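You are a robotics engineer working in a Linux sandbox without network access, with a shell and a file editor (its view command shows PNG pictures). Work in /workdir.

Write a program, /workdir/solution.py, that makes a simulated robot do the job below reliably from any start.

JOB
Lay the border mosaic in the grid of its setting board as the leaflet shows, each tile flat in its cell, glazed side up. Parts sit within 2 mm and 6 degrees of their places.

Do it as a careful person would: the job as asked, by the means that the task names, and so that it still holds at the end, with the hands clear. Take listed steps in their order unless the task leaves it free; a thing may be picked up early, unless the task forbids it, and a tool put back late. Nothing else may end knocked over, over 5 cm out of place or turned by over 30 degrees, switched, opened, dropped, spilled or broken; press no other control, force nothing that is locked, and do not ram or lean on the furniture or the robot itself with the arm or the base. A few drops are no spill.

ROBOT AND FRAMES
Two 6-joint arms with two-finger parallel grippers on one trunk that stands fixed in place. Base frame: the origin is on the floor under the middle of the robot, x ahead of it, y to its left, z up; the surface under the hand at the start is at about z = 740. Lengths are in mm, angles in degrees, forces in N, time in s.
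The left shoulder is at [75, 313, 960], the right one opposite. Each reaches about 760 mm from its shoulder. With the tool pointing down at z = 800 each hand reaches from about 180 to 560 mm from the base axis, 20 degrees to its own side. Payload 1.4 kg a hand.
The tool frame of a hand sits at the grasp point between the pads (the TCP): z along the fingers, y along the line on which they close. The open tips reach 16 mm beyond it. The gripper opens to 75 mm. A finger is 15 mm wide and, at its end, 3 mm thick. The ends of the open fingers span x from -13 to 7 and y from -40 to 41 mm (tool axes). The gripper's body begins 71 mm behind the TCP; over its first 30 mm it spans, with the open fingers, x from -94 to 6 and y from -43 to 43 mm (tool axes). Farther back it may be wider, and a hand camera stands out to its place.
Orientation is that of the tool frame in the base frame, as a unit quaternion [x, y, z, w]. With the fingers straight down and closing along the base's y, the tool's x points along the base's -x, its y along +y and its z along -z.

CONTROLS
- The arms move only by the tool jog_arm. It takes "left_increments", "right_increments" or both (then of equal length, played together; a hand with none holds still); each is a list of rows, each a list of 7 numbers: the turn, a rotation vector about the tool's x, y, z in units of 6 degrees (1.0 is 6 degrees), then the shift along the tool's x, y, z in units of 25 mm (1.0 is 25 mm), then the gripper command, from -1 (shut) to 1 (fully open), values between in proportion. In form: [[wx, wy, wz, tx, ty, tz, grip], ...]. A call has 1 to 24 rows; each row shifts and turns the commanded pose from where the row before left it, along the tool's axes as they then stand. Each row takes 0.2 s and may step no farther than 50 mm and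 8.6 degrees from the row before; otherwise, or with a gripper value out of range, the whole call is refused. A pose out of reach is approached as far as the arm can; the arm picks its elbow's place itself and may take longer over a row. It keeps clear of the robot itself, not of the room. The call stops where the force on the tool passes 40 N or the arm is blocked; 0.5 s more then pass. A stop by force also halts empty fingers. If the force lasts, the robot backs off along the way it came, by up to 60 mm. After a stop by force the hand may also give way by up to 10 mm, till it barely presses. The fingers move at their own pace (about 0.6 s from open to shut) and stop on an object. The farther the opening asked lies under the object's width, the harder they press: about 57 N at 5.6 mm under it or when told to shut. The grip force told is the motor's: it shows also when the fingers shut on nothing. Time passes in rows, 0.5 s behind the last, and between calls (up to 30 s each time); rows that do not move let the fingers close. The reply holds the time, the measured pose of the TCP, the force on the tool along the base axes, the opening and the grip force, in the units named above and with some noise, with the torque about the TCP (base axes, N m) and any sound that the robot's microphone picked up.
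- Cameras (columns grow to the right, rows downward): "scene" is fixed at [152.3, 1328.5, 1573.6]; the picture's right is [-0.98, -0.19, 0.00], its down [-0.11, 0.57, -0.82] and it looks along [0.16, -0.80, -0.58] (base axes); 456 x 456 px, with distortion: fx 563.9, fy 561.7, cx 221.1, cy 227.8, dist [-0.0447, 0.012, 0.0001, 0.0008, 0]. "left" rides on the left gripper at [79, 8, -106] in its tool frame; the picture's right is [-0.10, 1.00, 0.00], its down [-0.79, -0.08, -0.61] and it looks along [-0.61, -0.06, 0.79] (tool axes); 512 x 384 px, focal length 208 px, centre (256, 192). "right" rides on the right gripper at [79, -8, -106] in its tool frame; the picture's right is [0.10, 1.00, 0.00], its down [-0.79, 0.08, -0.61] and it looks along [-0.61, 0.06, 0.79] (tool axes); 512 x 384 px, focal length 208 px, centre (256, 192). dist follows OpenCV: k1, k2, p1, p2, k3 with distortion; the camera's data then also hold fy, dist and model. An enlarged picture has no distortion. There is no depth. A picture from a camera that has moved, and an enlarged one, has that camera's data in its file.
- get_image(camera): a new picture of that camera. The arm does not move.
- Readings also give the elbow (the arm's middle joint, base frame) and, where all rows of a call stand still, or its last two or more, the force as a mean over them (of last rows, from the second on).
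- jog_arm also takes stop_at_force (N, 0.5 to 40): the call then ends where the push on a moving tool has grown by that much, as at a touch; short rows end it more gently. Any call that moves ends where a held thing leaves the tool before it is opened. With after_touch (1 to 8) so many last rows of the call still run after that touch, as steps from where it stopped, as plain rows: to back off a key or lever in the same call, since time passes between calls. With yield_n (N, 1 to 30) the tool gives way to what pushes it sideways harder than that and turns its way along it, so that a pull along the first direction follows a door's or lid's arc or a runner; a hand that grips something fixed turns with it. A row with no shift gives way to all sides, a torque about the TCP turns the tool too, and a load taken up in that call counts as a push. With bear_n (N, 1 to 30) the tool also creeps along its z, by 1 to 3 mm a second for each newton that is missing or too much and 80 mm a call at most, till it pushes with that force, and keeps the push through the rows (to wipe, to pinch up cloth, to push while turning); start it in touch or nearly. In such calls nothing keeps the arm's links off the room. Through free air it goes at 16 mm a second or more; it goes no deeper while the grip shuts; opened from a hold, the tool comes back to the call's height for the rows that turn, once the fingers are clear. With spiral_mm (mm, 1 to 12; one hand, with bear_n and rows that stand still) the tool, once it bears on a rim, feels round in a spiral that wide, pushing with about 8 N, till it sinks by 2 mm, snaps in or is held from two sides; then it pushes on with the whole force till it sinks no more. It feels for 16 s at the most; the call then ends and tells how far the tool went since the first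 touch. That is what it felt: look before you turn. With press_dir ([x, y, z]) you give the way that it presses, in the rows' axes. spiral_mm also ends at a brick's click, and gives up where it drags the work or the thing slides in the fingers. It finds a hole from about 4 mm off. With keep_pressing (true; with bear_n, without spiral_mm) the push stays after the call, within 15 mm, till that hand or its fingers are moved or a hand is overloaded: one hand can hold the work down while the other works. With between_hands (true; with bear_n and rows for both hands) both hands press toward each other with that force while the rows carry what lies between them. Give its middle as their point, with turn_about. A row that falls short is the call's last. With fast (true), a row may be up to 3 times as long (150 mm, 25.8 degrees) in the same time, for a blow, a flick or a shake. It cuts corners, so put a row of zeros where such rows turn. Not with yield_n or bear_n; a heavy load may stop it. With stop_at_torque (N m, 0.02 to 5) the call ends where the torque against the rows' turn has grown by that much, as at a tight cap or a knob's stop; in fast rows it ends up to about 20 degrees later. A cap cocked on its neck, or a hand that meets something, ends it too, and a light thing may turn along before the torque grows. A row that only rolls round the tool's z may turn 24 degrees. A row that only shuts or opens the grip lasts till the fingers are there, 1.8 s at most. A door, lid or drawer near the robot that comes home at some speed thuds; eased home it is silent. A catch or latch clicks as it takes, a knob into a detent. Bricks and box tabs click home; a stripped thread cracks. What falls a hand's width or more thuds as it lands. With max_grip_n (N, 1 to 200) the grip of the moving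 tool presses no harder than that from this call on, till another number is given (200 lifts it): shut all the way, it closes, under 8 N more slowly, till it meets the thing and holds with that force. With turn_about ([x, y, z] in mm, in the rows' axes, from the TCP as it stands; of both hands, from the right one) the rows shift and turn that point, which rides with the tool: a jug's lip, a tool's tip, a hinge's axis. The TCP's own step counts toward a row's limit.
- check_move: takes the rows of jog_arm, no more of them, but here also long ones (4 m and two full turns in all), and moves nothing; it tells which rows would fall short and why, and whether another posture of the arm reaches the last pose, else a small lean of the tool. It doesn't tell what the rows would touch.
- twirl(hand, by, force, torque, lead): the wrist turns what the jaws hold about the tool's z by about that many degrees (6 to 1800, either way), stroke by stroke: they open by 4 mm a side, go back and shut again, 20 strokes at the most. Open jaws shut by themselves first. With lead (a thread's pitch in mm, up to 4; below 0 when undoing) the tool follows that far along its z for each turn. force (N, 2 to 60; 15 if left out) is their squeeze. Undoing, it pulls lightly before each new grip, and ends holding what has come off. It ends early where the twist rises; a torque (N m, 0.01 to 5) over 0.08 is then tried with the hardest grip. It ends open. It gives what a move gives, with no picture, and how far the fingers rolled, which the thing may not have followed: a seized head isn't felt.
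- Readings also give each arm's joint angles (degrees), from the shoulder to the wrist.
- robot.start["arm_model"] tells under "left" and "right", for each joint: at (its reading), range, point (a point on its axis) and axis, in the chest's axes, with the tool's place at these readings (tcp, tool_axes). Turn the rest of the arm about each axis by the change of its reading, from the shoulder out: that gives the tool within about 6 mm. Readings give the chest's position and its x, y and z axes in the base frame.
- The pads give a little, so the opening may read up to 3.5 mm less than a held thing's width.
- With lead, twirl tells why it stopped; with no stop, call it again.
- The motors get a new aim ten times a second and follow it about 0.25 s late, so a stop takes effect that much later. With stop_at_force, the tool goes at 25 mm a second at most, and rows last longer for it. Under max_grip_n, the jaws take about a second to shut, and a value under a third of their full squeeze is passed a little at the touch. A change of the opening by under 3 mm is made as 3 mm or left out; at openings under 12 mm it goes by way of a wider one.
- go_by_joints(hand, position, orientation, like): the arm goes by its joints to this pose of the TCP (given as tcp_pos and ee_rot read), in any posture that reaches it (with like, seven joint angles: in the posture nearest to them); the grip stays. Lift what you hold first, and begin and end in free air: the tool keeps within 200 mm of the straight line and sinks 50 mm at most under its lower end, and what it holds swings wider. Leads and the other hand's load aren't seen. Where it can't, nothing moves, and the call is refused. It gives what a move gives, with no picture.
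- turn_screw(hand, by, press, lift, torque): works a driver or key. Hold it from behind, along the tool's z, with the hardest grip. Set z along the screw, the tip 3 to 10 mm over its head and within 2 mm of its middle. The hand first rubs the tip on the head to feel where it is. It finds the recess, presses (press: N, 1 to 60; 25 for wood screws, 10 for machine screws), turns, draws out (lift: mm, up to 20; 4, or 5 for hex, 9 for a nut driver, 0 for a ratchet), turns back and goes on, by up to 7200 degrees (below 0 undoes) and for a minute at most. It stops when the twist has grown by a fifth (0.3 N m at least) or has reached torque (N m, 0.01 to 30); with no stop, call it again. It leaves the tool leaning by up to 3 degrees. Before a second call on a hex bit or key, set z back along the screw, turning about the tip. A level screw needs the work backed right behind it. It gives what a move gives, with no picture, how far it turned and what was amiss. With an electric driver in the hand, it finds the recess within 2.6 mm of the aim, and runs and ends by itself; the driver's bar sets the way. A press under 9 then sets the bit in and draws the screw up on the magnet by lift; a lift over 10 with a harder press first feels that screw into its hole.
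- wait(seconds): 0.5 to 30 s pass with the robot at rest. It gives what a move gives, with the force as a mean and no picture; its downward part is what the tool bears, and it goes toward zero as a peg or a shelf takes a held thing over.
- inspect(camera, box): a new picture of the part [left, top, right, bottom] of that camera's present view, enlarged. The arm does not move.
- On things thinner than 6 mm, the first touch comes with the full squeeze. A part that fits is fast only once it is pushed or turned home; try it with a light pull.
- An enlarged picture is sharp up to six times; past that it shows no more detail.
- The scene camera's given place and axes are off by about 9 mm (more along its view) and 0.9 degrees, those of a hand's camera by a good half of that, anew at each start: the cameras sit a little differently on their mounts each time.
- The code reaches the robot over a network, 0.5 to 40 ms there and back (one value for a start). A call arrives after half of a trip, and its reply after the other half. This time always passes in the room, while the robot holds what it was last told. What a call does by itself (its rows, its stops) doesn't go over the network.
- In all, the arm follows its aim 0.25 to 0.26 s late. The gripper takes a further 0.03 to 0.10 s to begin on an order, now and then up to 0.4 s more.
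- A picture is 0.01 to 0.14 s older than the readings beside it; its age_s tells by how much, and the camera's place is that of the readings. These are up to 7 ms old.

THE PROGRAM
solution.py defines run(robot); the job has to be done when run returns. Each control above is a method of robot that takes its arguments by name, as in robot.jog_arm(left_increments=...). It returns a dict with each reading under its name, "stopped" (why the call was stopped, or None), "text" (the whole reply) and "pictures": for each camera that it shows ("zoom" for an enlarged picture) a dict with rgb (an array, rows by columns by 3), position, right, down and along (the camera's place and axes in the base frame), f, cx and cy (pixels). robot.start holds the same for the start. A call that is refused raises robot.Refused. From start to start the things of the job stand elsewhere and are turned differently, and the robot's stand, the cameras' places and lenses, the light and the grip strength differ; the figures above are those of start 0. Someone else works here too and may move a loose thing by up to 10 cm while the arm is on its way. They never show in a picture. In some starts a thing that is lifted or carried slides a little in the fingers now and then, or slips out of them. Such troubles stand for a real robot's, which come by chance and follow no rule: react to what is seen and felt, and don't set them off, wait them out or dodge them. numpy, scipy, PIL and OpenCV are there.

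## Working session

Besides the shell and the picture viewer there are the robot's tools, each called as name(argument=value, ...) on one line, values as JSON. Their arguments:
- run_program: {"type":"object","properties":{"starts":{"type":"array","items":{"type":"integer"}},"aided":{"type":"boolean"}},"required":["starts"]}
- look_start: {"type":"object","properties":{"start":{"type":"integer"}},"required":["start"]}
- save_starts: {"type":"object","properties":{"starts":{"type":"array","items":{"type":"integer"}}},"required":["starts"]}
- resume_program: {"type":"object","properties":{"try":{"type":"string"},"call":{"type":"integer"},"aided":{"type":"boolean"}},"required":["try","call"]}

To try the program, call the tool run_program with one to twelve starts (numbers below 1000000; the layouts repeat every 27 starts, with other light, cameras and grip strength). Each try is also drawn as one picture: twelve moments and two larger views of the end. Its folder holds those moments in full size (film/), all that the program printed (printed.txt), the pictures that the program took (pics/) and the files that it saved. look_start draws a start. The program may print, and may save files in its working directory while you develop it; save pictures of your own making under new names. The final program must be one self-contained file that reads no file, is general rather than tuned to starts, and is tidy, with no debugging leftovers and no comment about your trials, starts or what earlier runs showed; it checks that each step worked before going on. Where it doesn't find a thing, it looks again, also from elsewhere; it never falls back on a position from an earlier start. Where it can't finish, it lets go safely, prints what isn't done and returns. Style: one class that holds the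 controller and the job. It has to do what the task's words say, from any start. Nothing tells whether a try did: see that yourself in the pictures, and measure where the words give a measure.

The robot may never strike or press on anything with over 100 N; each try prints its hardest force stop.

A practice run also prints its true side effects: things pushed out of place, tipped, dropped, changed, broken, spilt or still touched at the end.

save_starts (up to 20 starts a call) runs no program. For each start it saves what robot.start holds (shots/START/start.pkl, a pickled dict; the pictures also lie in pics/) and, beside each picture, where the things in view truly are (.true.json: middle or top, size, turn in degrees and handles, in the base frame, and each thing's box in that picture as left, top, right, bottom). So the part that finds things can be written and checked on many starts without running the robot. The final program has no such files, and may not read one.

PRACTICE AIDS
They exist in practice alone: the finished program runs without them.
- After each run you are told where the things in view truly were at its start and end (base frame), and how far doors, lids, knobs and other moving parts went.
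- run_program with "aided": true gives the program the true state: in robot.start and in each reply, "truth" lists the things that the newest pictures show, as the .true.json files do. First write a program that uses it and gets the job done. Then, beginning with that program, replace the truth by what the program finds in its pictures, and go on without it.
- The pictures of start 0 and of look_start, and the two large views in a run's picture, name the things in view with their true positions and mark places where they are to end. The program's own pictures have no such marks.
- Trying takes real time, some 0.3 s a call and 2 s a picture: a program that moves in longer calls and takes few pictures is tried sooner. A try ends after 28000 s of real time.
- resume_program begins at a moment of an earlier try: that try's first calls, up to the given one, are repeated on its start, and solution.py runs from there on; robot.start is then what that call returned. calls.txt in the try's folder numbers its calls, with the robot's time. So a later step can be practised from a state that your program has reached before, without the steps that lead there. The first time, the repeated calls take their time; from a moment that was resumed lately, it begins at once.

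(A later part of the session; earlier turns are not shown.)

```bash
cd /workdir; cat src/c_arm.py; sed -n 1,330p src/d_ctrl.py
```

```text
# ------------------------------------------------------------------------------------ the arm

DOWN = pose(np.diag([-1.0, 1.0, -1.0]))
FINGER_REACH, FULL_OPENING = 16.0, 75.0


def read_pose(reply, side):
    return pose(Rotation.from_quat(reply[side + "_ee_rot"]).as_matrix(), reply[side + "_tcp_pos"])


def camera_pose(picture):
    axes = np.array([picture["right"], picture["down"], picture["along"]]).T
    return pose(Rotation.from_matrix(axes).as_matrix(), picture["position"])


def make_arm(start, side):
    """An arm with its links, as complex numbers (radius, height) at pitch zero, and its state.

    Its joints here are: bearing, shoulder, elbow, wrist pitch, wrist yaw and roll.
    """
    model, used = start["arm_model"][side], [0, 1, 3, 4, 5, 6]
    at, limits = np.array(model["at"])[used], np.array(model["range"])[used]
    points = np.array(model["point"])[used] + start["chest position"]
    axes = np.array(model["axis"])[used]
    tool = pose(Rotation.from_matrix(np.transpose(model["tool_axes"])).as_matrix(),
                np.add(model["tcp"], start["chest position"]))
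    wrist = points[4] + axes[4] * ((points[5] - points[4]) @ axes[4])
    chain = apply(turn("z", -at[0] * axes[0, 2]), np.array([*points[1:4], wrist]) - points[0]) @ [1, 0, 1j]
    limits[0], limits[4] = np.sort(limits[0] * axes[0, 2]), limits[4] - 90
    read = read_pose(start, side)
    return Record(side=side, base=points[0], shoulder=chain[0], limits=limits, wrist=apply(inv(tool), wrist),
                  links=np.diff(chain) * np.exp(1j * np.radians(np.cumsum(at[1:4]))),
                  mount=inv(read) @ camera_pose(start["pictures"][side]), errors=np.zeros(12),
                  read=read, opening=FULL_OPENING, width=start[side + "_width"], load=None, finger_marks=[])


def forward(arm, joints):
    pitch = np.cumsum(joints[1:4])
    wrist = arm.shoulder + (arm.links * np.exp(-1j * np.radians(pitch))).sum()
    return (shift(*arm.base) @ turn("z", joints[0]) @ shift(wrist.real, 0, wrist.imag) @ turn("y", pitch[2] - 180)
            @ turn("x", joints[4]) @ turn("z", joints[5]) @ DOWN @ shift(*-arm.wrist))


def inverse(arm, tool):
    """The joints for a pose of the tool; the elbow is straight where the pose is too far."""
    offset = apply(tool, arm.wrist) - arm.base
    bearing = heading(offset)
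    r = turn("z", -bearing) @ tool @ DOWN
    pitch = 180 + np.degrees(np.arctan2(r[0, 2], r[2, 2]))
    yaw, roll = np.degrees([np.arcsin(np.clip(-r[1, 2], -1, 1)), np.arctan2(r[1, 0], r[1, 1])])
    upper, fore, hand = arm.links
    span = norm(offset[:2]) + 1j * offset[2] - arm.shoulder - hand * np.exp(-1j * np.radians(pitch))
    bend = np.arccos(np.clip((abs(span) ** 2 - abs(upper) ** 2 - abs(fore) ** 2) / (2 * abs(upper * fore)), -1, 1))
    elbow = bend + np.angle(fore / upper)
    shoulder, elbow = np.degrees([np.angle((upper + fore * np.exp(-1j * elbow)) / span), elbow])
    return np.array([bearing, shoulder, elbow, pitch - shoulder - elbow, yaw, roll])


def true_tool(arm, read=None):
    """Where the tool truly is when the motors read this pose."""
    return forward(arm, inverse(arm, arm.read if read is None else read) + arm.errors[:6])


def true_mount(arm):
    return arm.mount @ from_vector(arm.errors[6:])


def motor_joints(arm, tool):
    return inverse(arm, tool) - arm.errors[:6]


def joint_room(arm, tool):
    """How far the joint nearest to its limit is from it; the arm is never quite stretched."""
    joints = motor_joints(arm, tool)
    return min((joints - arm.limits[:, 0]).min(), (arm.limits[:, 1] - joints).min(), joints[2] - 18)


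def hand_pose(tip, yaw, lean=0):
    """The tool with the middle of its fingertips at tip, leaning the way its camera looks."""
    return shift(*tip) @ turn("z", yaw) @ turn("y", -lean) @ DOWN @ shift(z=-FINGER_REACH)


def tip_of(tool):
    return apply(tool, [0, 0, FINGER_REACH])


# A finger in slices: z, x from and to, and its thickness, in the tool's frame.
FINGER = np.array([[16, -6, 5, 3], [13, -9.5, 6, 3.5], [-4, -26, 6.5, 7.5], [-30, -50, 7, 19], [-55, -75, 7, 35]])


def finger_corners(opening, side):
    return np.array([[(x, side * (opening / 2 + y), z) for x, y in ((a, 0), (b, 0), (b, thick), (a, thick))]
                     for z, a, b, thick in FINGER])


def gripper_mask(view, margin):
    """The pixels that the hand's own gripper covers."""
    body = np.array(list(product((-94, 12), (-60, 60), (-53, -85))))
    fingers = [finger_corners(view.width, side) for side in (-1, 1)]
    mask = np.zeros(view.rgb.shape[:2], np.uint8)
    for part in [body] + [finger[i:i + 2].reshape(-1, 3) for finger in fingers for i in range(len(FINGER) - 1)]:
        grown = (part[:, None] + margin * np.r_[np.eye(3), -np.eye(3)]).reshape(-1, 3)
        cv2.fillConvexPoly(mask, cv2.convexHull(np.int32(project(view, apply(inv(true_mount(view.arm)), grown)))), 1)
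    return mask


def gripper_points(opening):
    """Points all over the fingers, the gripper's body, the camera and the wrist."""
    heights = np.array([16, 13, 10, 7, 4, 0, -6, -14, -30, -55])
    slices = np.array([np.interp(-heights, -FINGER[:, 0], column) for column in FINGER.T]).T
    fingers = [(x, side * (opening / 2 + y), z) for z, a, b, thick in slices
               for x, side, y in product(np.linspace(a, b, 5), (-1, 1), (0, thick))]
    return np.array([*fingers, *product((-94, -44, 6), (-45, 0, 45), (-71, -101)),
                     *product((65, 105), (-25, 25), (-95, -135)), *product((-125, 0), (-45, 45), (-150, -260))])


def make_grasps(kind):
    """The ways to hold a tile between two parallel sides, the best ones first."""
    grasps, sides = [], outward(kind.outline)
    for i, normal in enumerate(sides):
        near, far = (np.roll(kind.outline, -k, 0)[:2] for k in (i, i + 2))
        width, along = (near[0] - far[0]) @ normal, normal[::-1] * [1, -1]
        if normal @ sides[i - 2] > -0.999 or width > FULL_OPENING - 10:
            continue
        middle = np.median(np.r_[near, far] @ along) * along + (near[0] @ normal - width / 2) * normal
        for height, lean, slide in product((3.5, kind.shallow), (0, 10, -10, 20, 30, 40), (0, 3, 6)):
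            if slide and (len(kind.turns) > 1 or height == kind.shallow):
                continue
            tool = hand_pose([*middle + slide * np.sign(middle @ along) * along, 0], heading(along), lean)
            tool = tool @ shift(1.5 - lean / 10)
            tool = shift(z=height - apply(tool, finger_corners(width, 1)[0])[:, 2].min()) @ tool
            opening = min(width + 16, FULL_OPENING)
            grasps.append(Record(pose=tool, width=width, opening=opening, lean=lean, height=height,
                                 cost=height + abs(lean) / 5 + slide / 10,
                                 opened=np.r_[gripper_points(opening), gripper_points(width + 4)],
                                 loosened=np.r_[gripper_points(width + 6), gripper_points(width - 1)]))
    return sorted(grasps, key=lambda grasp: grasp.cost)


GRASPS = {kind.name: make_grasps(kind) for kind in KINDS}


def outside(outline, frame, points):
    """How far points lie outside an outline that is given in a frame, seen from above."""
    sides = outward(outline)
    return (apply(inv(level(frame, 0)), points)[..., :2] @ sides.T - (sides * outline).sum(1)).max(-1)


def overhang(kind, tile):
    """How far a tile, whose pose is given in its cell's frame, is beyond its place at the worst side."""
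    moved = apply(tile, kind.rings[0])[:, :2] - kind.outline
    sides = outward(kind.outline)
    return max((moved * sides).sum(1).max(), (np.roll(moved, -1, 0) * sides).sum(1).max())


# ------------------------------------------------------------------------------------ the job

TABLE_Z = 740.0
MAP_SIZE, MAP_STEP = 300, 5.0
GRIP_FORCE, RUB_FORCE = 30, 3


class Trouble(Exception):
    """A step didn't work out."""


class Slip(Trouble):
    """A tile has left the fingers."""

    def __init__(self, kind, point):
        super().__init__(f"a {kind.name} slipped out of the fingers")
        self.kind, self.point = kind, point


class MosaicSetter:
    """Drives both arms, keeps track of the board and the tiles, and lays the mosaic."""

    def __init__(self, robot):
        self.robot = robot
        self.arms = [make_arm(robot.start, side) for side in ("left", "right")]
        self.layer = self.helper = self.board = None
        self.board_views = []
        self.cells = make_cells()
        self.tiles, self.failed_picks = [], []
        self.bare = np.zeros((MAP_SIZE, MAP_SIZE), bool)
        self.relief = np.zeros((MAP_SIZE, MAP_SIZE))
        self.map, self.surveys = None, 0

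    # -------------------------------------------------------------------------------- moving

    def jog(self, arm, steps, **options):
        """Plays steps that are given in the tool's frame, and tells whether all of them ran."""
        grip = float(np.clip(2 * arm.opening / FULL_OPENING - 1, -1, 1))
        rows = [[*(v[3:] / 6).tolist(), *(v[:3] / 25).tolist(), grip] for v in map(to_vector, steps)]
        for first in range(0, len(rows), 24):
            reply = self.robot.jog_arm(**{arm.side + "_increments": rows[first:first + 24]}, **options)
            arm.read, arm.width = read_pose(reply, arm.side), reply[arm.side + "_width"]
            if arm.load and arm.width < arm.load.grasp.width - 6:
                lost, arm.load = arm.load, None
                raise Slip(lost.kind, tip_of(true_tool(arm)))
            if reply["stopped"] or "short by" in reply["text"]:
                return False
        return True

    def move(self, arm, *goals, stride=45, **options):
        """Takes the tool through these poses on arcs round the arm's foot."""
        def polar(tool):
            offset = tool[:3, 3] - arm.base
            return np.array([norm(offset[:2]), heading(offset), offset[2]])

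        steps, start = [], arm.read
        for goal in goals:
            goal = forward(arm, motor_joints(arm, goal))
            joints, places = [inverse(arm, start), inverse(arm, goal)], [polar(start), polar(goal)]
            count, excess = 0, 2
            while excess > 1:
                count = max(count + 1, int(count * excess))
                path = []
                for q, (r, bearing, z) in zip(np.linspace(*joints, count + 1), np.linspace(*places, count + 1)):
                    path.append(pose(forward(arm, q)[:3, :3], arm.base + apply(turn("z", bearing), [r, 0, z])))
                leg = [inv(a) @ b for a, b in zip(path, path[1:])]
                excess = max(max(norm(v[:3]) / stride, norm(v[3:]) / 8.4) for v in map(to_vector, leg))
            steps += leg
            start = goal
        return self.jog(arm, steps, **options)

    def settle(self, arm, goal, tolerance=0.5, tries=4):
        """Nudges the tool on until the fingertips are where they should be."""
        for _ in range(tries):
            error = to_vector(inv(true_tool(arm)) @ goal)
            if norm(tip_of(goal) - tip_of(true_tool(arm))) < tolerance and norm(error[3:]) < 0.7:
                return True
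            self.move(arm, true_tool(arm) @ from_vector(0.75 * error))
        return False

    def set_opening(self, arm, opening, **options):
        arm.opening = opening
        self.jog(arm, [np.eye(4)], **options)

    def travel(self, arm, goal):
        """Takes the tool to a pose over board and tiles, and turns it only where there is room."""
        def raised(tool):
            swing = (180 - slope(tool)) / 2 if arm.load else 0
            return shift(z=max(self.carry_z + swing - tip_of(tool)[2], 0)) @ tool

        def in_the_clear(tool):
            offset = tool[:2, 3] - arm.base[:2]
            x, y = arm.base[:2] + unit(offset) * np.clip(norm(offset), 280, 430)
            return pose(tool[:3, :3], [max(x, 270) if abs(y) < 540 else x, y, tool[2, 3]])

        start = true_tool(arm)
        way = [start, raised(start), in_the_clear(raised(start)), in_the_clear(raised(goal)), raised(goal), goal]
        step = to_vector(inv(way[1]) @ way[4])
        if norm(step[:3]) < 80 and norm(step[3:]) < 30:
            del way[2:4]
        if not self.move(arm, *[b for a, b in zip(way, way[1:]) if b is goal or abs(b - a).max() > 0.01]):
            raise Trouble("the way was blocked")

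    def park(self, arm):
        self.travel(arm, self.station(arm, 40, 290, 930))

    def turn_to(self, arm):
        """Gets the other arm out of this arm's way."""
        for other in self.arms:
            if other is not arm and norm(other.read[:3, 3] - self.station(other, 40, 290, 930)[:3, 3]) > 60:
                self.park(other)

    @property
    def table_z(self):
        return TABLE_Z if self.board is None else self.board[2, 3] - BOARD_THICKNESS

    @property
    def carry_z(self):
        return self.table_z + BOARD_THICKNESS + 32

    def station(self, arm, bearing, radius, z, lean=0):
        """A pose that faces away from the arm's foot; bearings count towards the arm's own side."""
        bearing *= np.sign(arm.base[1])
        return hand_pose([*apply(turn("z", bearing), [radius, 0, 0])[:2] + arm.base[:2], z], bearing, lean)

    # -------------------------------------------------------------------------------- looking

    def snap(self, arm, points=None):
        """A picture from the hand's camera, enlarged round some points in the room if these are given."""
        if points is None:
            picture = self.robot.get_image(camera=arm.side)["pictures"][arm.side]
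        else:
            lens = self.robot.start["pictures"][arm.side]
            size = np.array(lens["rgb"].shape[1::-1])
            whole = Record(f=lens["f"], centre=np.array([lens["cx"], lens["cy"]]))
            pixels = np.clip(project(whole, apply(inv(true_tool(arm) @ true_mount(arm)), points)), 0, size)
            half = size / 2 * np.clip((np.ptp(pixels, axis=0) / size).max(), 1 / 6, 0.9)
            middle = np.clip((pixels.min(0) + pixels.max(0)) / 2, half, size - half)
            box = np.r_[middle - half, middle + half].round().tolist()
            picture = self.robot.inspect(camera=arm.side, box=box)["pictures"]["zoom"]
        view = Record(arm=arm, rgb=picture["rgb"].astype(np.float32), f=picture["f"], width=arm.width,
                      centre=np.array([picture["cx"], picture["cy"]]), read=camera_pose(picture) @ inv(arm.mount))
        view.eye = true_tool(arm, view.read) @ true_mount(arm)
        view.blocked = gripper_mask(view, 2 if points is None else 0.5)
        return view

    def close_up(self, arm, kind, tile, margin):
        """An enlarged picture of a tile with a margin, without what reaches far behind the fingers."""
        rim = inset(kind.outline, -margin)
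        points = apply(inv(true_tool(arm)) @ tile, np.r_[at_height(rim, 0), at_height(rim, kind.height)])
        return self.snap(arm, apply(true_tool(arm), np.maximum(points, [-25 - margin, -np.inf, -np.inf])))

    def calibrate(self):
        """Fits the board's pose and the errors of joints and cameras to all views of the board."""
        def misses(x):
            self.board = shift(*x[:3]) @ turn("z", x[3])
            parts = [[(x[2] - TABLE_Z - BOARD_THICKNESS) / 3]]
            for arm, errors in zip(self.arms, x[4:].reshape(2, 12)):
                arm.errors = errors
                parts.append(errors / [1, 2, 2, 3, 3, 3, 4, 4, 4, 0.4, 0.4, 0.4])
                for point, ray in arm.finger_marks:
                    local = apply(inv(true_mount(arm)), point)
                    parts.append((local[:2] - ray * local[2]) / 0.1)
            for view, seen in self.board_views:
                tool = self.board @ inv(seen) @ inv(true_mount(view.arm))
                parts.append(to_vector(inv(true_tool(view.arm, view.read)) @ tool) / [1, 1, 0.6, 0.2, 0.2, 0.2])
            return np.concatenate(parts)

        guess = np.r_[self.board[:3, 3], heading(self.board[:, 0]), self.arms[0].errors, self.arms[1].errors]
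        return misses(least_squares(misses, guess, max_nfev=15).x)

    def find_board(self):
        """Looks round with each hand until one of them has seen the whole grid."""
        for bearings, arm in product([(-15, 35), (-55, 85)], self.arms):
            self.turn_to(arm)
            for bearing in bearings:
                self.travel(arm, self.station(arm, bearing, 300, 940, 5))
                if self.close_in_on_board(self.snap(arm)):
                    return
        raise Trouble("the setting board wasn't found")

    def close_in_on_board(self, view):
        z = TABLE_Z + BOARD_THICKNESS
        for _ in range(3):
            points = backproject(view, view.eye, grid_pixels(view), z)[:, :2]
            if len(points) < 150:
                return False
            middle, size, angle = cv2.minAreaRect(points.astype(np.float32))
            arm = min(self.arms, key=lambda arm: norm(arm.base[:2] - middle))
            bearing, distance = heading(middle - arm.base[:2]), norm(middle - arm.base[:2])
            yaw = bearing + (angle + 90 * (size[0] > size[1]) - bearing + 90) % 180 - 90
            goal = hand_pose([*middle, z], yaw, max(distance - 350, 0) / 4) @ shift(15, 0, -165)
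            if joint_room(arm, goal) < 0 or distance < 200:
                return False
            self.turn_to(arm)
            self.travel(arm, goal)
            view = self.snap(arm)
            fit = find_grid(view, view.eye, z)
            if fit:
                self.layer, self.helper = arm, next(other for other in self.arms if other is not arm)
                self.board = level(view.eye @ fit.pose, z)
                self.board_views.append((view, fit.pose))
                self.calibrate()
                return True
        return False

    def measure_fingers(self, arm, earlier):
        """Finds the open fingertips in the hand's camera; two pictures have to agree on them."""
        view = self.snap(arm, apply(true_tool(arm), [[0, -52, 10], [0, 52, 10]]))
        points = [np.array([5.3, side * (arm.width / 2 + 1.6), 14.7]) for side in (-1, 1)]
        pixels = [finger_apex(view, project(view, apply(inv(arm.mount), point)), 0.1 * view.f) for point in points]
        if all(pixel is not None for pixel in pixels):
            rays = (np.array(pixels) - view.centre) / view.f
            for other in earlier:
                if abs(rays - other).max() < 0.002:
                    arm.finger_marks = list(zip(points, (rays + other) / 2))
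            earlier.append(rays)

    def learn_arm(self, arm, count):
        """Looks at the board in several postures, to learn how far the arm's readings are off."""
        self.turn_to(arm)
        arm.opening = FULL_OPENING
        offset = self.board[:2, 3] - arm.base[:2]
        fingers, taken = [], 0
        for yaw, lean, aside, height in [(0, 15, 0, 110), (35, 5, 0, 90), (80, 0, -40, 60), (60, 25, 40, 80),
                                         (0, 0, 60, 50), (-40, 25, -50, 80), (-80, 0, 30, 60), (0, 0, -60, 50),
                                         (-20, 30, 0, 120), (20, 30, 0, 70)]:
            if taken >= count and arm.finger_marks:
                break
            for back in range(0, 400, 20):
                tip = self.board[:3, 3] + apply(turn("z", heading(offset)), [-back, aside, height + back / 5])
                facing = heading(offset) + yaw * max(1 - back / 400, 0)
                goal = hand_pose(tip + apply(turn("z", facing), [35 - lean, 0, 0]), facing, lean)
                if joint_room(arm, goal) > 8 and norm(tip_of(goal)[:2] - arm.base[:2]) < 480:
                    break
            self.travel(arm, goal)
            if not arm.finger_marks:
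                self.measure_fingers(arm, fingers)
            view = self.snap(arm)
            fit = search_ribs(view, inv(view.eye) @ self.board, 10 if taken > 1 else 30)
            if fit and fit.matched > 120 and fit.share > 0.6:
                self.board_views.append((view, fit.pose))
                self.calibrate()
                taken += 1
        if taken < 2 or not arm.finger_marks:
            raise Trouble(f"the {arm.side} hand's camera couldn't be calibrated")
        arm.table_colour = table_colour(view.rgb, gripper_mask(view, 0))

    # -------------------------------------------------------------------------------- the table

    def map_cells(self, points):
        return tuple(np.clip(apply(inv(self.map), points)[:, 1::-1] / MAP_STEP + 0.5, 0, MAP_SIZE - 1).astype(int).T)

    def board_pixels(self, view):
        rim = inset(rectangle(*BOARD), -3)
        rim = np.linspace(rim, np.roll(rim, 1, 0), 12).reshape(-1, 2)
        return silhouette(view, apply(self.board, np.r_[at_height(rim, 2), at_height(rim, -BOARD_THICKNESS)]))

    def observe(self, view):
        """Updates the loose tiles and the map of the table from a whole picture."""
        masks = classify(view, view.arm.table_colour)
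        found = find_tiles(view, masks, self.board_pixels(view), self.table_z)
        self.tiles = [tile for tile in self.tiles if share_in_view(view, tile) < 1
                      or norm(tile.pose[:3, 3] - view.eye[:3, 3]) > min(1.1 * tile.range, 400)]
        known = masks["table"].copy()
        for new in found:
            rim = inset(new.kind.outline, -6)
            known |= silhouette(view, apply(new.pose, np.r_[at_height(rim, 0), at_height(rim, new.kind.height)]))
            rivals = [tile for tile in self.tiles if overlap(tile, new) > 100
                      or tile.kind is new.kind and norm(tile.pose[:2, 3] - new.pose[:2, 3]) < 25]
            if all(tile.range > 1.05 * new.range or any(tile is other for other in found) for tile in rivals):
                self.tiles = [tile for tile in self.tiles if not any(tile is rival for rival in rivals)
                              or any(tile is other for other in found)] + [new]
        self.bare |= from_above(view, known, self.map, self.bare.shape, MAP_STEP) > 0.9
        self.raise_relief()
        note("observe", view=view, found=[(t.kind.name, t.pose, t.score, t.colour) for t in found])  # debug

    def raise_relief(self):
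        """Whatever hides the table behind the board is taken for a steep slope, as the leaflet is."""
        bare = cv2.morphologyEx(self.bare.astype(np.uint8), cv2.MORPH_CLOSE, np.ones((13, 13)))
        first = MAP_SIZE // 2 + int((BOARD[1] / 2 + 15) / MAP_STEP)
        columns = np.arange(first, MAP_SIZE)
        last_bare = np.maximum.accumulate(np.where(bare[:, first:], columns, 0), axis=1)
        self.relief[:, first:] = np.where(last_bare > 0, (columns - last_bare) * MAP_STEP * 1.8, 0)
        self.relief = cv2.dilate(self.relief, np.ones((7, 3)))

    def survey(self, enough):
        """Looks over the table with both hands until enough() holds; each survey looks from other places."""
        if self.map is None:
            away = heading(self.board[:, 1] * np.sign(self.board[:2, 1] @ (self.board[:2, 3] - self.layer.base[:2])))
            self.map = shift(*self.board[:2, 3], self.table_z) @ turn("z", away) @ shift(*[-MAP_SIZE * MAP_STEP / 2] * 2)
        offset = (0, -20, 10, -10)[self.surveys % 4]
        near, far = (300 + 2 * offset, 940, 0), (430, 930, 22)
        self.surveys += 1
        for arm in sorted(self.arms, key=lambda arm: norm(arm.read[:2, 3] - self.board[:2, 3])):
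            for bearing, ring in [(-45, near), (-45, far), (-5, far), (-5, near), (35, near), (35, far),
                                  (75, far), (75, near)]:
                goal = self.station(arm, bearing + offset, *ring)
                if enough():
                    return
                if norm(apply(goal, [0, 0, 220])[:2] - self.board[:2, 3]) < 680:
                    self.turn_to(arm)
                    arm.opening = FULL_OPENING
                    self.travel(arm, goal)
                    self.observe(self.snap(arm))

    def clearance(self, points, margin, but=None):
        """The least height of points over what lies under them or within margin of that."""
        floor = self.table_z + self.relief[self.map_cells(points)]
        things = [(rectangle(*BOARD), self.board, 0), (rectangle(*GRID), self.board, RIB_HEIGHT)]
        things += [(cell.kind.outline, self.board @ cell.tile, cell.kind.height)
                   for cell in self.cells if cell.tile is not None and cell is not but]
        things += [(tile.kind.outline, tile.pose, tile.kind.height) for tile in self.tiles if tile is not but]
        for outline, frame, height in things:
            if norm(frame[:2, 3] - points[0, :2]) < 150 + abs(outline).max():
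                floor = np.where(outside(outline, frame, points) < margin, np.maximum(floor, frame[2, 3] + height), floor)
        in_trunk = (points[:, 0] < 165) & (abs(points[:, 1]) < 430) & (points[:, 2] > 820) & (points[:, 2] < 915)
        return -100 if in_trunk.any() else (points[:, 2] - floor).min()

    # -------------------------------------------------------------------------------- planning

    def reaches(self, arm, tool):
        """Whether the arm can work in this pose and come to it from above."""
        return joint_room(arm, tool) > 5 and joint_room(arm, shift(z=self.carry_z - tip_of(tool)[2]) @ tool) > 2

    def can_pick(self, arm, place, grasp, tile):
        tool = place @ grasp.pose
        return self.reaches(arm, tool) and self.clearance(apply(tool, grasp.opened), 4, tile) > 2
```

```bash
cd /workdir; sed -n 330,700p src/d_ctrl.py
```

```text
    def ways_to_lay(self, kind):
        """For each grasp, the free cells in which the fingers have room to let go of the tile."""
        ways = []
        for grasp, cell, angle in product(GRASPS[kind.name], self.cells, kind.turns):
            if cell.kind is kind and cell.tile is None and grasp.lean <= 20:
                target = cell.pose @ turn("z", angle)
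                tool = self.board @ target @ grasp.pose
                if self.reaches(self.layer, tool) and self.clearance(apply(tool, grasp.loosened), 1.5) > -6:
                    ways.append(Record(grasp=grasp, cell=cell, target=target))
        return ways

    def best_way(self, place, tile, ways):
        """The best of these ways for a tile that lies at this place."""
        if norm(place[:2, 3] - self.layer.base[:2]) > 620:
            return None
        return next((way for way in ways if self.can_pick(self.layer, place, way.grasp, tile)), None)

    def room(self, points, but):
        """How far points on the table are from its edges, from the board and from all loose tiles but one."""
        bare = cv2.morphologyEx(self.bare.astype(np.uint8), cv2.MORPH_CLOSE, np.ones((3, 3)))
        gap = np.minimum(cv2.distanceTransform(bare, cv2.DIST_L2, 5)[self.map_cells(points)] * MAP_STEP - 8,
                         outside(rectangle(*BOARD), self.board, points) - 8)
        for other in self.tiles:
            if other is not but:
                gap = np.minimum(gap, outside(other.kind.outline, other.pose, points))
        return gap

    def free_spots(self, tile):
        """Places on the bare table with room for this tile and the fingers, and well within the layer's reach."""
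        steps = np.arange(0, MAP_SIZE * MAP_STEP, 20)
        spots = apply(self.map, at_height(np.array(list(product(steps, steps))), 0))
        distance = norm(spots[:, :2] - self.layer.base[:2], axis=1)
        return spots[(self.room(spots, tile) > min(tile.kind.radius, 45) + 15) & (distance > 220) & (distance < 500)]

    def plan_ferry(self, tile, ways):
        """An arm, a grasp and a place to put a tile down at, from where it can be laid."""
        spots = self.free_spots(tile)
        effort = norm(spots - tile.pose[:3, 3], axis=1) + np.maximum(norm(spots - self.layer.base, axis=1) - 460, 0) * 2
        spots = spots[np.argsort(effort)][::2][:40]
        picks = [(arm, grasp) for grasp, arm in product(GRASPS[tile.kind.name], (self.layer, self.helper))
                 if grasp.height < 4 and self.can_pick(arm, tile.pose, grasp, tile)]
        places = [shift(*spot[:2], self.table_z) @ turn("z", heading(tile.pose[:, 0]) + angle) for spot, angle
                  in product(spots, (0, 30, -30, 60, -60, 90, -90, 120, -120, 150, -150, 180))]
        if not picks or not places:
            return None
        gaps = self.room(np.concatenate([apply(place, tile.kind.rim) for place in places]), tile)
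        places = [place for place, gap in zip(places, gaps.reshape(len(places), -1)) if gap.min() > 15]
        upright = [way for way in ways if way.grasp.cost < ways[0].grasp.cost + 1]
        for choice, (arm, grasp), place in product((upright, ways), picks[:6], places):
            if self.can_pick(arm, place, grasp, tile) and all(
                    self.best_way(place @ turn("z", error), tile, choice) for error in (-8, 8)):
                return arm, grasp, place
        return None

    def plan_drag(self, tile):
        """An arm, a pose with its fingertips on a tile, and a stroke that draws it into reach and into the clear."""
        point = apply(tile.pose, [0, 0, tile.kind.height])
        arm = min(self.arms, key=lambda arm: norm(point - arm.base))

        def cost(stroke):
            path = apply(tile.pose, tile.kind.rim) + np.linspace(0.2, 1, 9)[:, None, None] * stroke
            gaps = self.room(path.reshape(-1, 3), tile).reshape(9, -1).min(1)
            return (max(abs(norm((point + stroke - arm.base)[:2]) - 370) - 90, 0) + 0.2 * norm(stroke)
                    + 2 * np.maximum(3 - gaps, 0).sum() + 2 * max(20 - gaps[-1], 0))

        strokes = sorted((apply(turn("z", angle), [length, 0, 0]) for angle, length
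                          in product(range(0, 360, 15), (40, 75, 110, 150))), key=cost)
        points = gripper_points(0)
        for stroke, lean, roll in product(strokes[:20], (0, 20, 35, 45, 50, 55, 60), (90, -90)):
            tool = hand_pose(point, heading(point - arm.base), lean) @ turn("z", roll)
            path = [shift(*share * stroke) @ tool for share in np.linspace(0, 1, 5)]
            if all(self.reaches(arm, step) and self.clearance(apply(step, points), 3, tile) > 2 for step in path):
                return arm, tool, stroke
        raise Trouble(f"a {tile.kind.name} is out of reach")

    # -------------------------------------------------------------------------------- handling

    def look_at(self, arm, point, yaw):
        """Updates the loose tiles round a point on the table."""
        bearing = heading(point - arm.base)
        for lean, facing in product((0, 10, 20, 30, 40, 50), (yaw, bearing)):
            goal = hand_pose(point, facing, lean) @ shift(-12, 0, -120)
            if joint_room(arm, goal) > 4 and self.clearance(apply(goal, gripper_points(FULL_OPENING)), 10) > 15:
                self.turn_to(arm)
                arm.opening = FULL_OPENING
                self.travel(arm, goal)
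                self.observe(self.snap(arm))
                return

    def approach(self, arm, tile, hover):
        """Brings the tool to a pose that is given in a loose tile's frame, and finds the tile's exact place."""
        self.turn_to(arm)
        for _ in range(4):
            self.travel(arm, tile.pose @ hover)
            view = self.close_up(arm, tile.kind, tile.pose, 18)
            masks = classify(view, arm.table_colour)
            evidence = ((view.blocked == 0) & ~self.board_pixels(view)) * np.where(masks["table"], -1.0, 1.0)
            match = match_tile(view, evidence, masks[tile.kind.colour], tile.kind, tile.pose[:3, 3], 18)
            log("   match", match.pose[:2, 3] - tile.pose[:2, 3], float(match.score), float(match.colour))  # debug
            note("match", view=view, kind=tile.kind, pose=match.pose)  # debug
            if match.score < 0.55:
                break
            tile.pose = min((match.pose @ turn("z", angle) for angle in tile.kind.turns),
                            key=lambda option: norm(to_vector(inv(tile.pose) @ option)[3:]))
            if norm(tip_of(tile.pose @ hover)[:2] - tip_of(true_tool(arm))[:2]) < 7:
                return
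        raise Trouble(f"the {tile.kind.name} isn't where it was")

    def locate(self, arm, tile):
        """Measures a loose tile's pose from close by."""
        view = self.close_up(arm, tile.kind, tile.pose, 6)
        depth = apply(inv(tile.pose), view.eye[:3, 3])
        spread = np.r_[np.diag([1.2, 1.2, 0.3, 0.3, 0.3, 2.5]), [[*(2.5 * depth / depth[2]), 0, 0, 0]]]
        fit = fit_tile([view], tile.kind, tile.pose, spread)
        note("locate", view=view, kind=tile.kind, prior=tile.pose, fit=fit.pose, table=self.table_z)  # debug
        log("   locate", to_vector(inv(tile.pose) @ fit.pose), fit.score)  # debug
        if fit.score < 0.25:
            raise Trouble(f"the {tile.kind.name} doesn't lie as it should")
        tile.pose = level(fit.pose, fit.pose[2, 3])

    def pick(self, arm, tile, grasp):
        """Takes a loose tile by its sides."""
        above = shift(z=tile.kind.height + 9 - grasp.height)
        self.failed_picks.append(tile.pose[:3, 3])
        arm.opening = grasp.opening
        self.approach(arm, tile, above @ grasp.pose)
        self.locate(arm, tile)
        goal = tile.pose @ grasp.pose
        self.move(arm, above @ goal, goal, stride=8)
        self.settle(arm, goal, 0.8)
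        if norm(tip_of(goal) - tip_of(true_tool(arm))) > 2.5:
            raise Trouble(f"the fingers didn't get down beside the {tile.kind.name}")
        self.set_opening(arm, 0, max_grip_n=GRIP_FORCE)
        log("   gripped", arm.width, "of", float(grasp.width), to_vector(inv(goal) @ true_tool(arm)))  # debug
        if not -4 < arm.width - grasp.width < 1.5:
            self.let_go(arm, grasp.opening)
            raise Trouble(f"the {tile.kind.name} wasn't gripped by its sides")
        self.failed_picks.pop()
        self.tiles = [other for other in self.tiles if other is not tile]
        miss = apply(inv(true_tool(arm)), goal[:3, 3]) * [1, 0, 1]
        arm.load = Record(kind=tile.kind, grasp=grasp, origin=tile.pose, pose=shift(*miss) @ inv(grasp.pose))

    def let_go(self, arm, opening):
        arm.load = None
        self.set_opening(arm, opening)
        self.move(arm, shift(z=20) @ true_tool(arm), stride=10)

    def put_down(self, arm, place):
        """Sets the held tile on the table."""
        load = arm.load
        goal = shift(z=1) @ place @ load.grasp.pose
        self.travel(arm, shift(z=10) @ goal)
        self.move(arm, goal, stride=4)
        self.let_go(arm, min(load.grasp.width + 10, FULL_OPENING))
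        self.tiles.append(Record(kind=load.kind, pose=place, range=np.inf))

    def rub(self, arm, stroke, stride):
        """Sets the shut fingertips down on what lies just under them and draws it along."""
        options = dict(bear_n=RUB_FORCE, press_dir=(-true_tool(arm)[2, :3]).tolist())
        self.jog(arm, [np.eye(4)] * 6, **options)
        log("   rub from", tip_of(true_tool(arm)), SPY.last["text"][-200:].replace("\n", "|"))  # debug
        self.move(arm, shift(*stroke) @ true_tool(arm), stride=stride, **options)
        log("   rub to", tip_of(true_tool(arm)), SPY.last[arm.side + "_contact_force"])  # debug
        self.move(arm, shift(z=20) @ true_tool(arm), stride=10)

    def drag(self, tile):
        """Draws a tile that can't be gripped over the table."""
        arm, tool, stroke = self.plan_drag(tile)
        log("DRAG", arm.side, 180 - slope(tool), stroke)  # debug
        touch = inv(tile.pose) @ tool
        arm.opening = 0
        self.approach(arm, tile, shift(z=25) @ touch)
        self.move(arm, shift(z=6) @ tile.pose @ touch, stride=10)
        self.rub(arm, stroke, 8)
        tile.pose, tile.range = shift(*stroke) @ tile.pose, np.inf

    # -------------------------------------------------------------------------------- laying

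    def neighbours(self, cell):
        return [(other.kind, other.tile) for other in self.cells if other.tile is not None and other is not cell]

    def register(self, cell, tile):
        """Where the board is as the hand's camera sees it round a cell; tile is its tile's pose in the room."""
        arm = self.layer
        view = self.snap(arm, apply(level(true_tool(arm), self.board[2, 3]) @ shift(25), at_height(rectangle(130, 130), 0)))
        seen = inv(view.eye) @ self.board
        visible = sample(view.blocked, project(view, apply(seen, RIB_POINTS))) == 0
        for (kind, place), side in product(self.neighbours(cell) + [(cell.kind, inv(self.board) @ tile)], (-0.7, 0.7)):
            flank = RIB_POINTS + side * np.cross(RIB_DIRECTIONS, [0, 0, 1]) + [0, 0, 1]
            visible &= ~hidden_by(kind, place, inv(seen)[:3, 3], flank)
        ribs = fit_ribs(view, seen, [2, 2, 1.5, 0.35, 0.35, 0.5], (4, 3, 2, 1, 1), visible, cell.pose[:3, 3])
        note("register", view=view, kind=cell.kind, tile=tile, board=self.board, ribs=ribs and ribs.pose, cell=cell.pose, visible=visible, laid=[(k.name, t) for k, t in self.neighbours(cell)])  # debug
        if not ribs or ribs.matched < 15:
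            raise Trouble("the ribs of the grid weren't seen")
        log("   ribs", ribs.matched, float(ribs.share), to_vector(inv(seen @ cell.pose) @ ribs.pose @ cell.pose), np.sqrt(np.diag(ribs.covariance))[[0, 1, 2, 5]])  # debug
        return view.eye @ ribs.pose

    def measure_load(self, arm):
        """Finds how the tile sits in the fingers; the pads leave it free to slide and to pitch."""
        load = arm.load
        view = self.close_up(arm, load.kind, true_tool(arm) @ load.pose, 5)
        view.eye = true_mount(arm)
        for slide in (1, 3):
            spread = likely_errors(load.pose, np.eye(4), [slide, 0.4, slide, 1.0, 2 * slide, 0.8])
            fit = fit_tile([view], load.kind, load.pose, spread)
            note("load", view=view, kind=load.kind, prior=load.pose, spread=spread, fit=fit.pose, score=fit.score)  # debug
            log("   load", to_vector(fit.pose @ inv(load.pose) @ shift(*load.pose[:3, 3]))[:3] - load.pose[:3, 3], to_vector(fit.pose @ inv(load.pose))[3:], fit.score)  # debug
            if fit.score > 0.4:
                load.pose = fit.pose
                return
        raise Trouble(f"the {load.kind.name} sits askew in the fingers")

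    def misalignment(self, way, board, height=None):
        """How far the held tile is beside its cell, and how far under the height from which it is let go."""
        arm, kind = self.layer, way.cell.kind
        tile = inv(board @ way.target) @ true_tool(arm) @ arm.load.pose
        centred = self.board @ way.target @ shift(z=tile[2, 3]) @ inv(level(tile, tile[2, 3])) @ tile
        fingers = self.clearance(apply(centred @ inv(arm.load.pose), way.grasp.loosened), 1.2, way.cell)
        lowest = apply(tile, kind.rings[0])[:, 2].min()
        rise = max(RIB_HEIGHT + 1.3 - lowest, 1.3 - fingers) if height is None else height - lowest
        return Record(tile=tile, aside=overhang(kind, tile), rise=rise)

    def line_up(self, way, board, tolerance, tries, height=None):
        """Nudges the held tile until it is level over its cell, and as low as ribs and neighbours allow."""
        arm = self.layer
        for attempt in range(tries):
            off = self.misalignment(way, board, height)
            if off.aside < tolerance and -1.5 < off.rise < 0.6 and slope(off.tile) * way.cell.kind.radius < 60:
                break
            tool = true_tool(arm)
            goal = board @ way.target @ shift(z=off.tile[2, 3] + off.rise) @ inv(arm.load.pose)
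            self.move(arm, tool @ from_vector((1.0 if abs(off.rise) > 2 else 0.75) * to_vector(inv(tool) @ goal)), stride=5)
        log("      line up", attempt, to_vector(off.tile), float(off.aside), float(off.rise))  # debug

    def lay(self, tile, way):
        """Takes a tile to its cell and lets it go just over the ribs."""
        arm, cell = self.layer, way.cell
        self.pick(arm, tile, way.grasp)
        self.travel(arm, self.board @ way.target @ shift(z=20) @ inv(arm.load.pose))
        self.measure_load(arm)
        board = self.register(cell, true_tool(arm) @ arm.load.pose)
        self.line_up(way, board, 0.9, 3, 16)
        for attempt in range(8):
            self.line_up(way, board, 0.3, 8)
            board = self.register(cell, true_tool(arm) @ arm.load.pose)
            if self.ready(way, board, attempt):
                self.measure_load(arm)
                if self.ready(way, board, attempt):
                    break
        log("   RELEASE", attempt, to_vector(self.misalignment(way, board).tile))  # debug
        self.let_go(arm, way.grasp.width + 6)
        cell.tile = way.target
        self.seat(cell)

    def ready(self, way, board, attempt):
        off = self.misalignment(way, board)
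        return off.aside < 0.45 + 0.04 * attempt and -2 < off.rise < 1

    def examine(self, cell):
        """Measures how the tile at a cell lies, from two sides, and tells whether it is down in its cell."""
        arm, views = self.layer, []
        point = apply(self.board @ cell.pose, [0, 0, 28])
        yaw = heading(-true_tool(arm)[:, 0])
        for turns in ((0, 45, -45, 90, -90, 180), (90, -90, 70, -70, 110, -110, 50, -50)):
            options = [hand_pose(point, yaw + angle, lean) for lean, angle in product((0, 15, 30), turns)]
            goal = next((goal for goal in options if joint_room(arm, goal) > 4
                         and self.clearance(apply(goal, gripper_points(FULL_OPENING)), 5) > 5), None)
            if goal is None:
                continue
            arm.opening, yaw = FULL_OPENING, heading(-goal[:, 0])
            self.travel(arm, goal)
            board = self.register(cell, self.board @ cell.tile)
            views.append(self.close_up(arm, cell.kind, board @ cell.tile, 7))
            views[-1].eye = inv(board) @ views[-1].eye
        for scale in (1, 2.5):
            fit = fit_tile(views, cell.kind, cell.tile, scale * np.diag([1, 1, 1.5, 3, 3, 1.5]), self.neighbours(cell), RIB_HEIGHT)
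            if fit.score > 0.4:
                break
        note("examine", views=views, kind=cell.kind, prior=cell.tile, fit=fit.pose, cell=cell.pose, laid=[(k.name, t) for k, t in self.neighbours(cell)])  # debug
        cell.tile, cell.board = fit.pose, board
        log("LAID", cell.kind.name, to_vector(inv(cell.pose) @ cell.tile), apply(cell.tile, cell.kind.rings[0])[:, 2], fit.score)  # debug
        return apply(cell.tile, cell.kind.rings[0])[:, 2].max() < 2

    def seat(self, cell):
        """Rubs a tile that has come to rest on a rib into its cell."""
        arm = self.layer
        for _ in range(5):
            if self.examine(cell):
                return
            target = min((cell.pose @ turn("z", angle) for angle in cell.kind.turns),
                         key=lambda option: norm(to_vector(inv(cell.tile) @ option)[3:]))
            corners = cell.kind.rings[0]
            errors = (apply(target, corners) - apply(cell.tile, corners)) * [1, 1, 0]
            weights = norm(errors, axis=1) ** 4
            spot = 0.6 * weights @ corners / weights.sum()
            stroke = weights @ errors / weights.sum()
            point = apply(cell.board @ cell.tile, spot + [0, 0, cell.kind.height])
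            arm.opening = 0
            self.travel(arm, hand_pose(point + [0, 0, 4], heading(-true_tool(arm)[:, 0])))
            log("   SEAT", spot, stroke)  # debug
            self.rub(arm, cell.board[:3, :3] @ (stroke + 1.5 * unit(stroke)), 1.0)

    # -------------------------------------------------------------------------------- the whole

    def loose(self, kind):
        return [tile for tile in self.tiles if tile.kind is kind]

    def advance(self, kind):
        """Lays a tile of this kind, or else brings one to where it can be laid from."""
        ways = self.ways_to_lay(kind)
        if not self.loose(kind):
            self.survey(lambda: self.loose(kind))
        if not self.loose(kind):
            raise Trouble(f"no {kind.name} was found")

        def effort(tile):
            way = self.best_way(tile.pose, tile, ways)
            return (way.grasp.cost if way else 30) + min(norm(tile.pose[:3, 3] - arm.base) for arm in self.arms) / 200

        tile = min(self.loose(kind), key=effort)
        way, point = self.best_way(tile.pose, tile, ways), tile.pose[:3, 3]
        arm = self.layer if way else min(self.arms, key=lambda arm: norm(point - arm.base))
        self.look_at(arm, point, heading(-(tile.pose @ way.grasp.pose)[:, 0] if way else point - arm.base))
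        tile = min(self.loose(kind), key=lambda tile: norm(tile.pose[:3, 3] - point), default=None)
        if tile is None or norm(tile.pose[:3, 3] - point) > 130:
            return
        if sum(norm(tile.pose[:3, 3] - place) < 20 for place in self.failed_picks) > 1:
            return self.drag(tile)
        way = self.best_way(tile.pose, tile, ways)
        log("TILE", kind.name, to_vector(tile.pose)[[0, 1, 5]], "moved", tile.pose[:2, 3] - point[:2], way and (way.grasp.height, way.grasp.lean, round(way.grasp.width)))  # debug
        if way:
            return self.lay(tile, way)
        plan = self.plan_ferry(tile, ways)
        if not plan:
            return self.drag(tile)
        arm, grasp, place = plan
        log("FERRY", arm.side, grasp.lean, to_vector(place)[[0, 1, 5]])  # debug
        self.pick(arm, tile, grasp)
        self.put_down(arm, place)

    def make_safe(self):
        """Puts a held tile back where it was, and lifts the hands."""
        for arm in self.arms:
            if arm.load:
                self.put_down(arm, arm.load.origin)
            if tip_of(true_tool(arm))[2] < self.carry_z - 5:
                self.move(arm, shift(z=self.carry_z - tip_of(true_tool(arm))[2]) @ true_tool(arm), stride=15)

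    def prepare(self):
        self.find_board()
        self.learn_arm(self.layer, 8)
        self.learn_arm(self.helper, 4)
        log("calibrated", self.arms[0].errors, self.arms[1].errors, to_vector(self.board))  # debug
        self.survey(lambda: all(len(self.loose(kind)) >= len(places) for kind, places in STEPS))
        log("survey", [len(self.loose(kind)) for kind in KINDS])  # debug
        note("map", bare=self.bare.copy(), relief=self.relief.copy(), map=self.map, board=self.board, tiles=[(t.kind.name, t.pose) for t in self.tiles], errors=[a.errors for a in self.arms])  # debug
```

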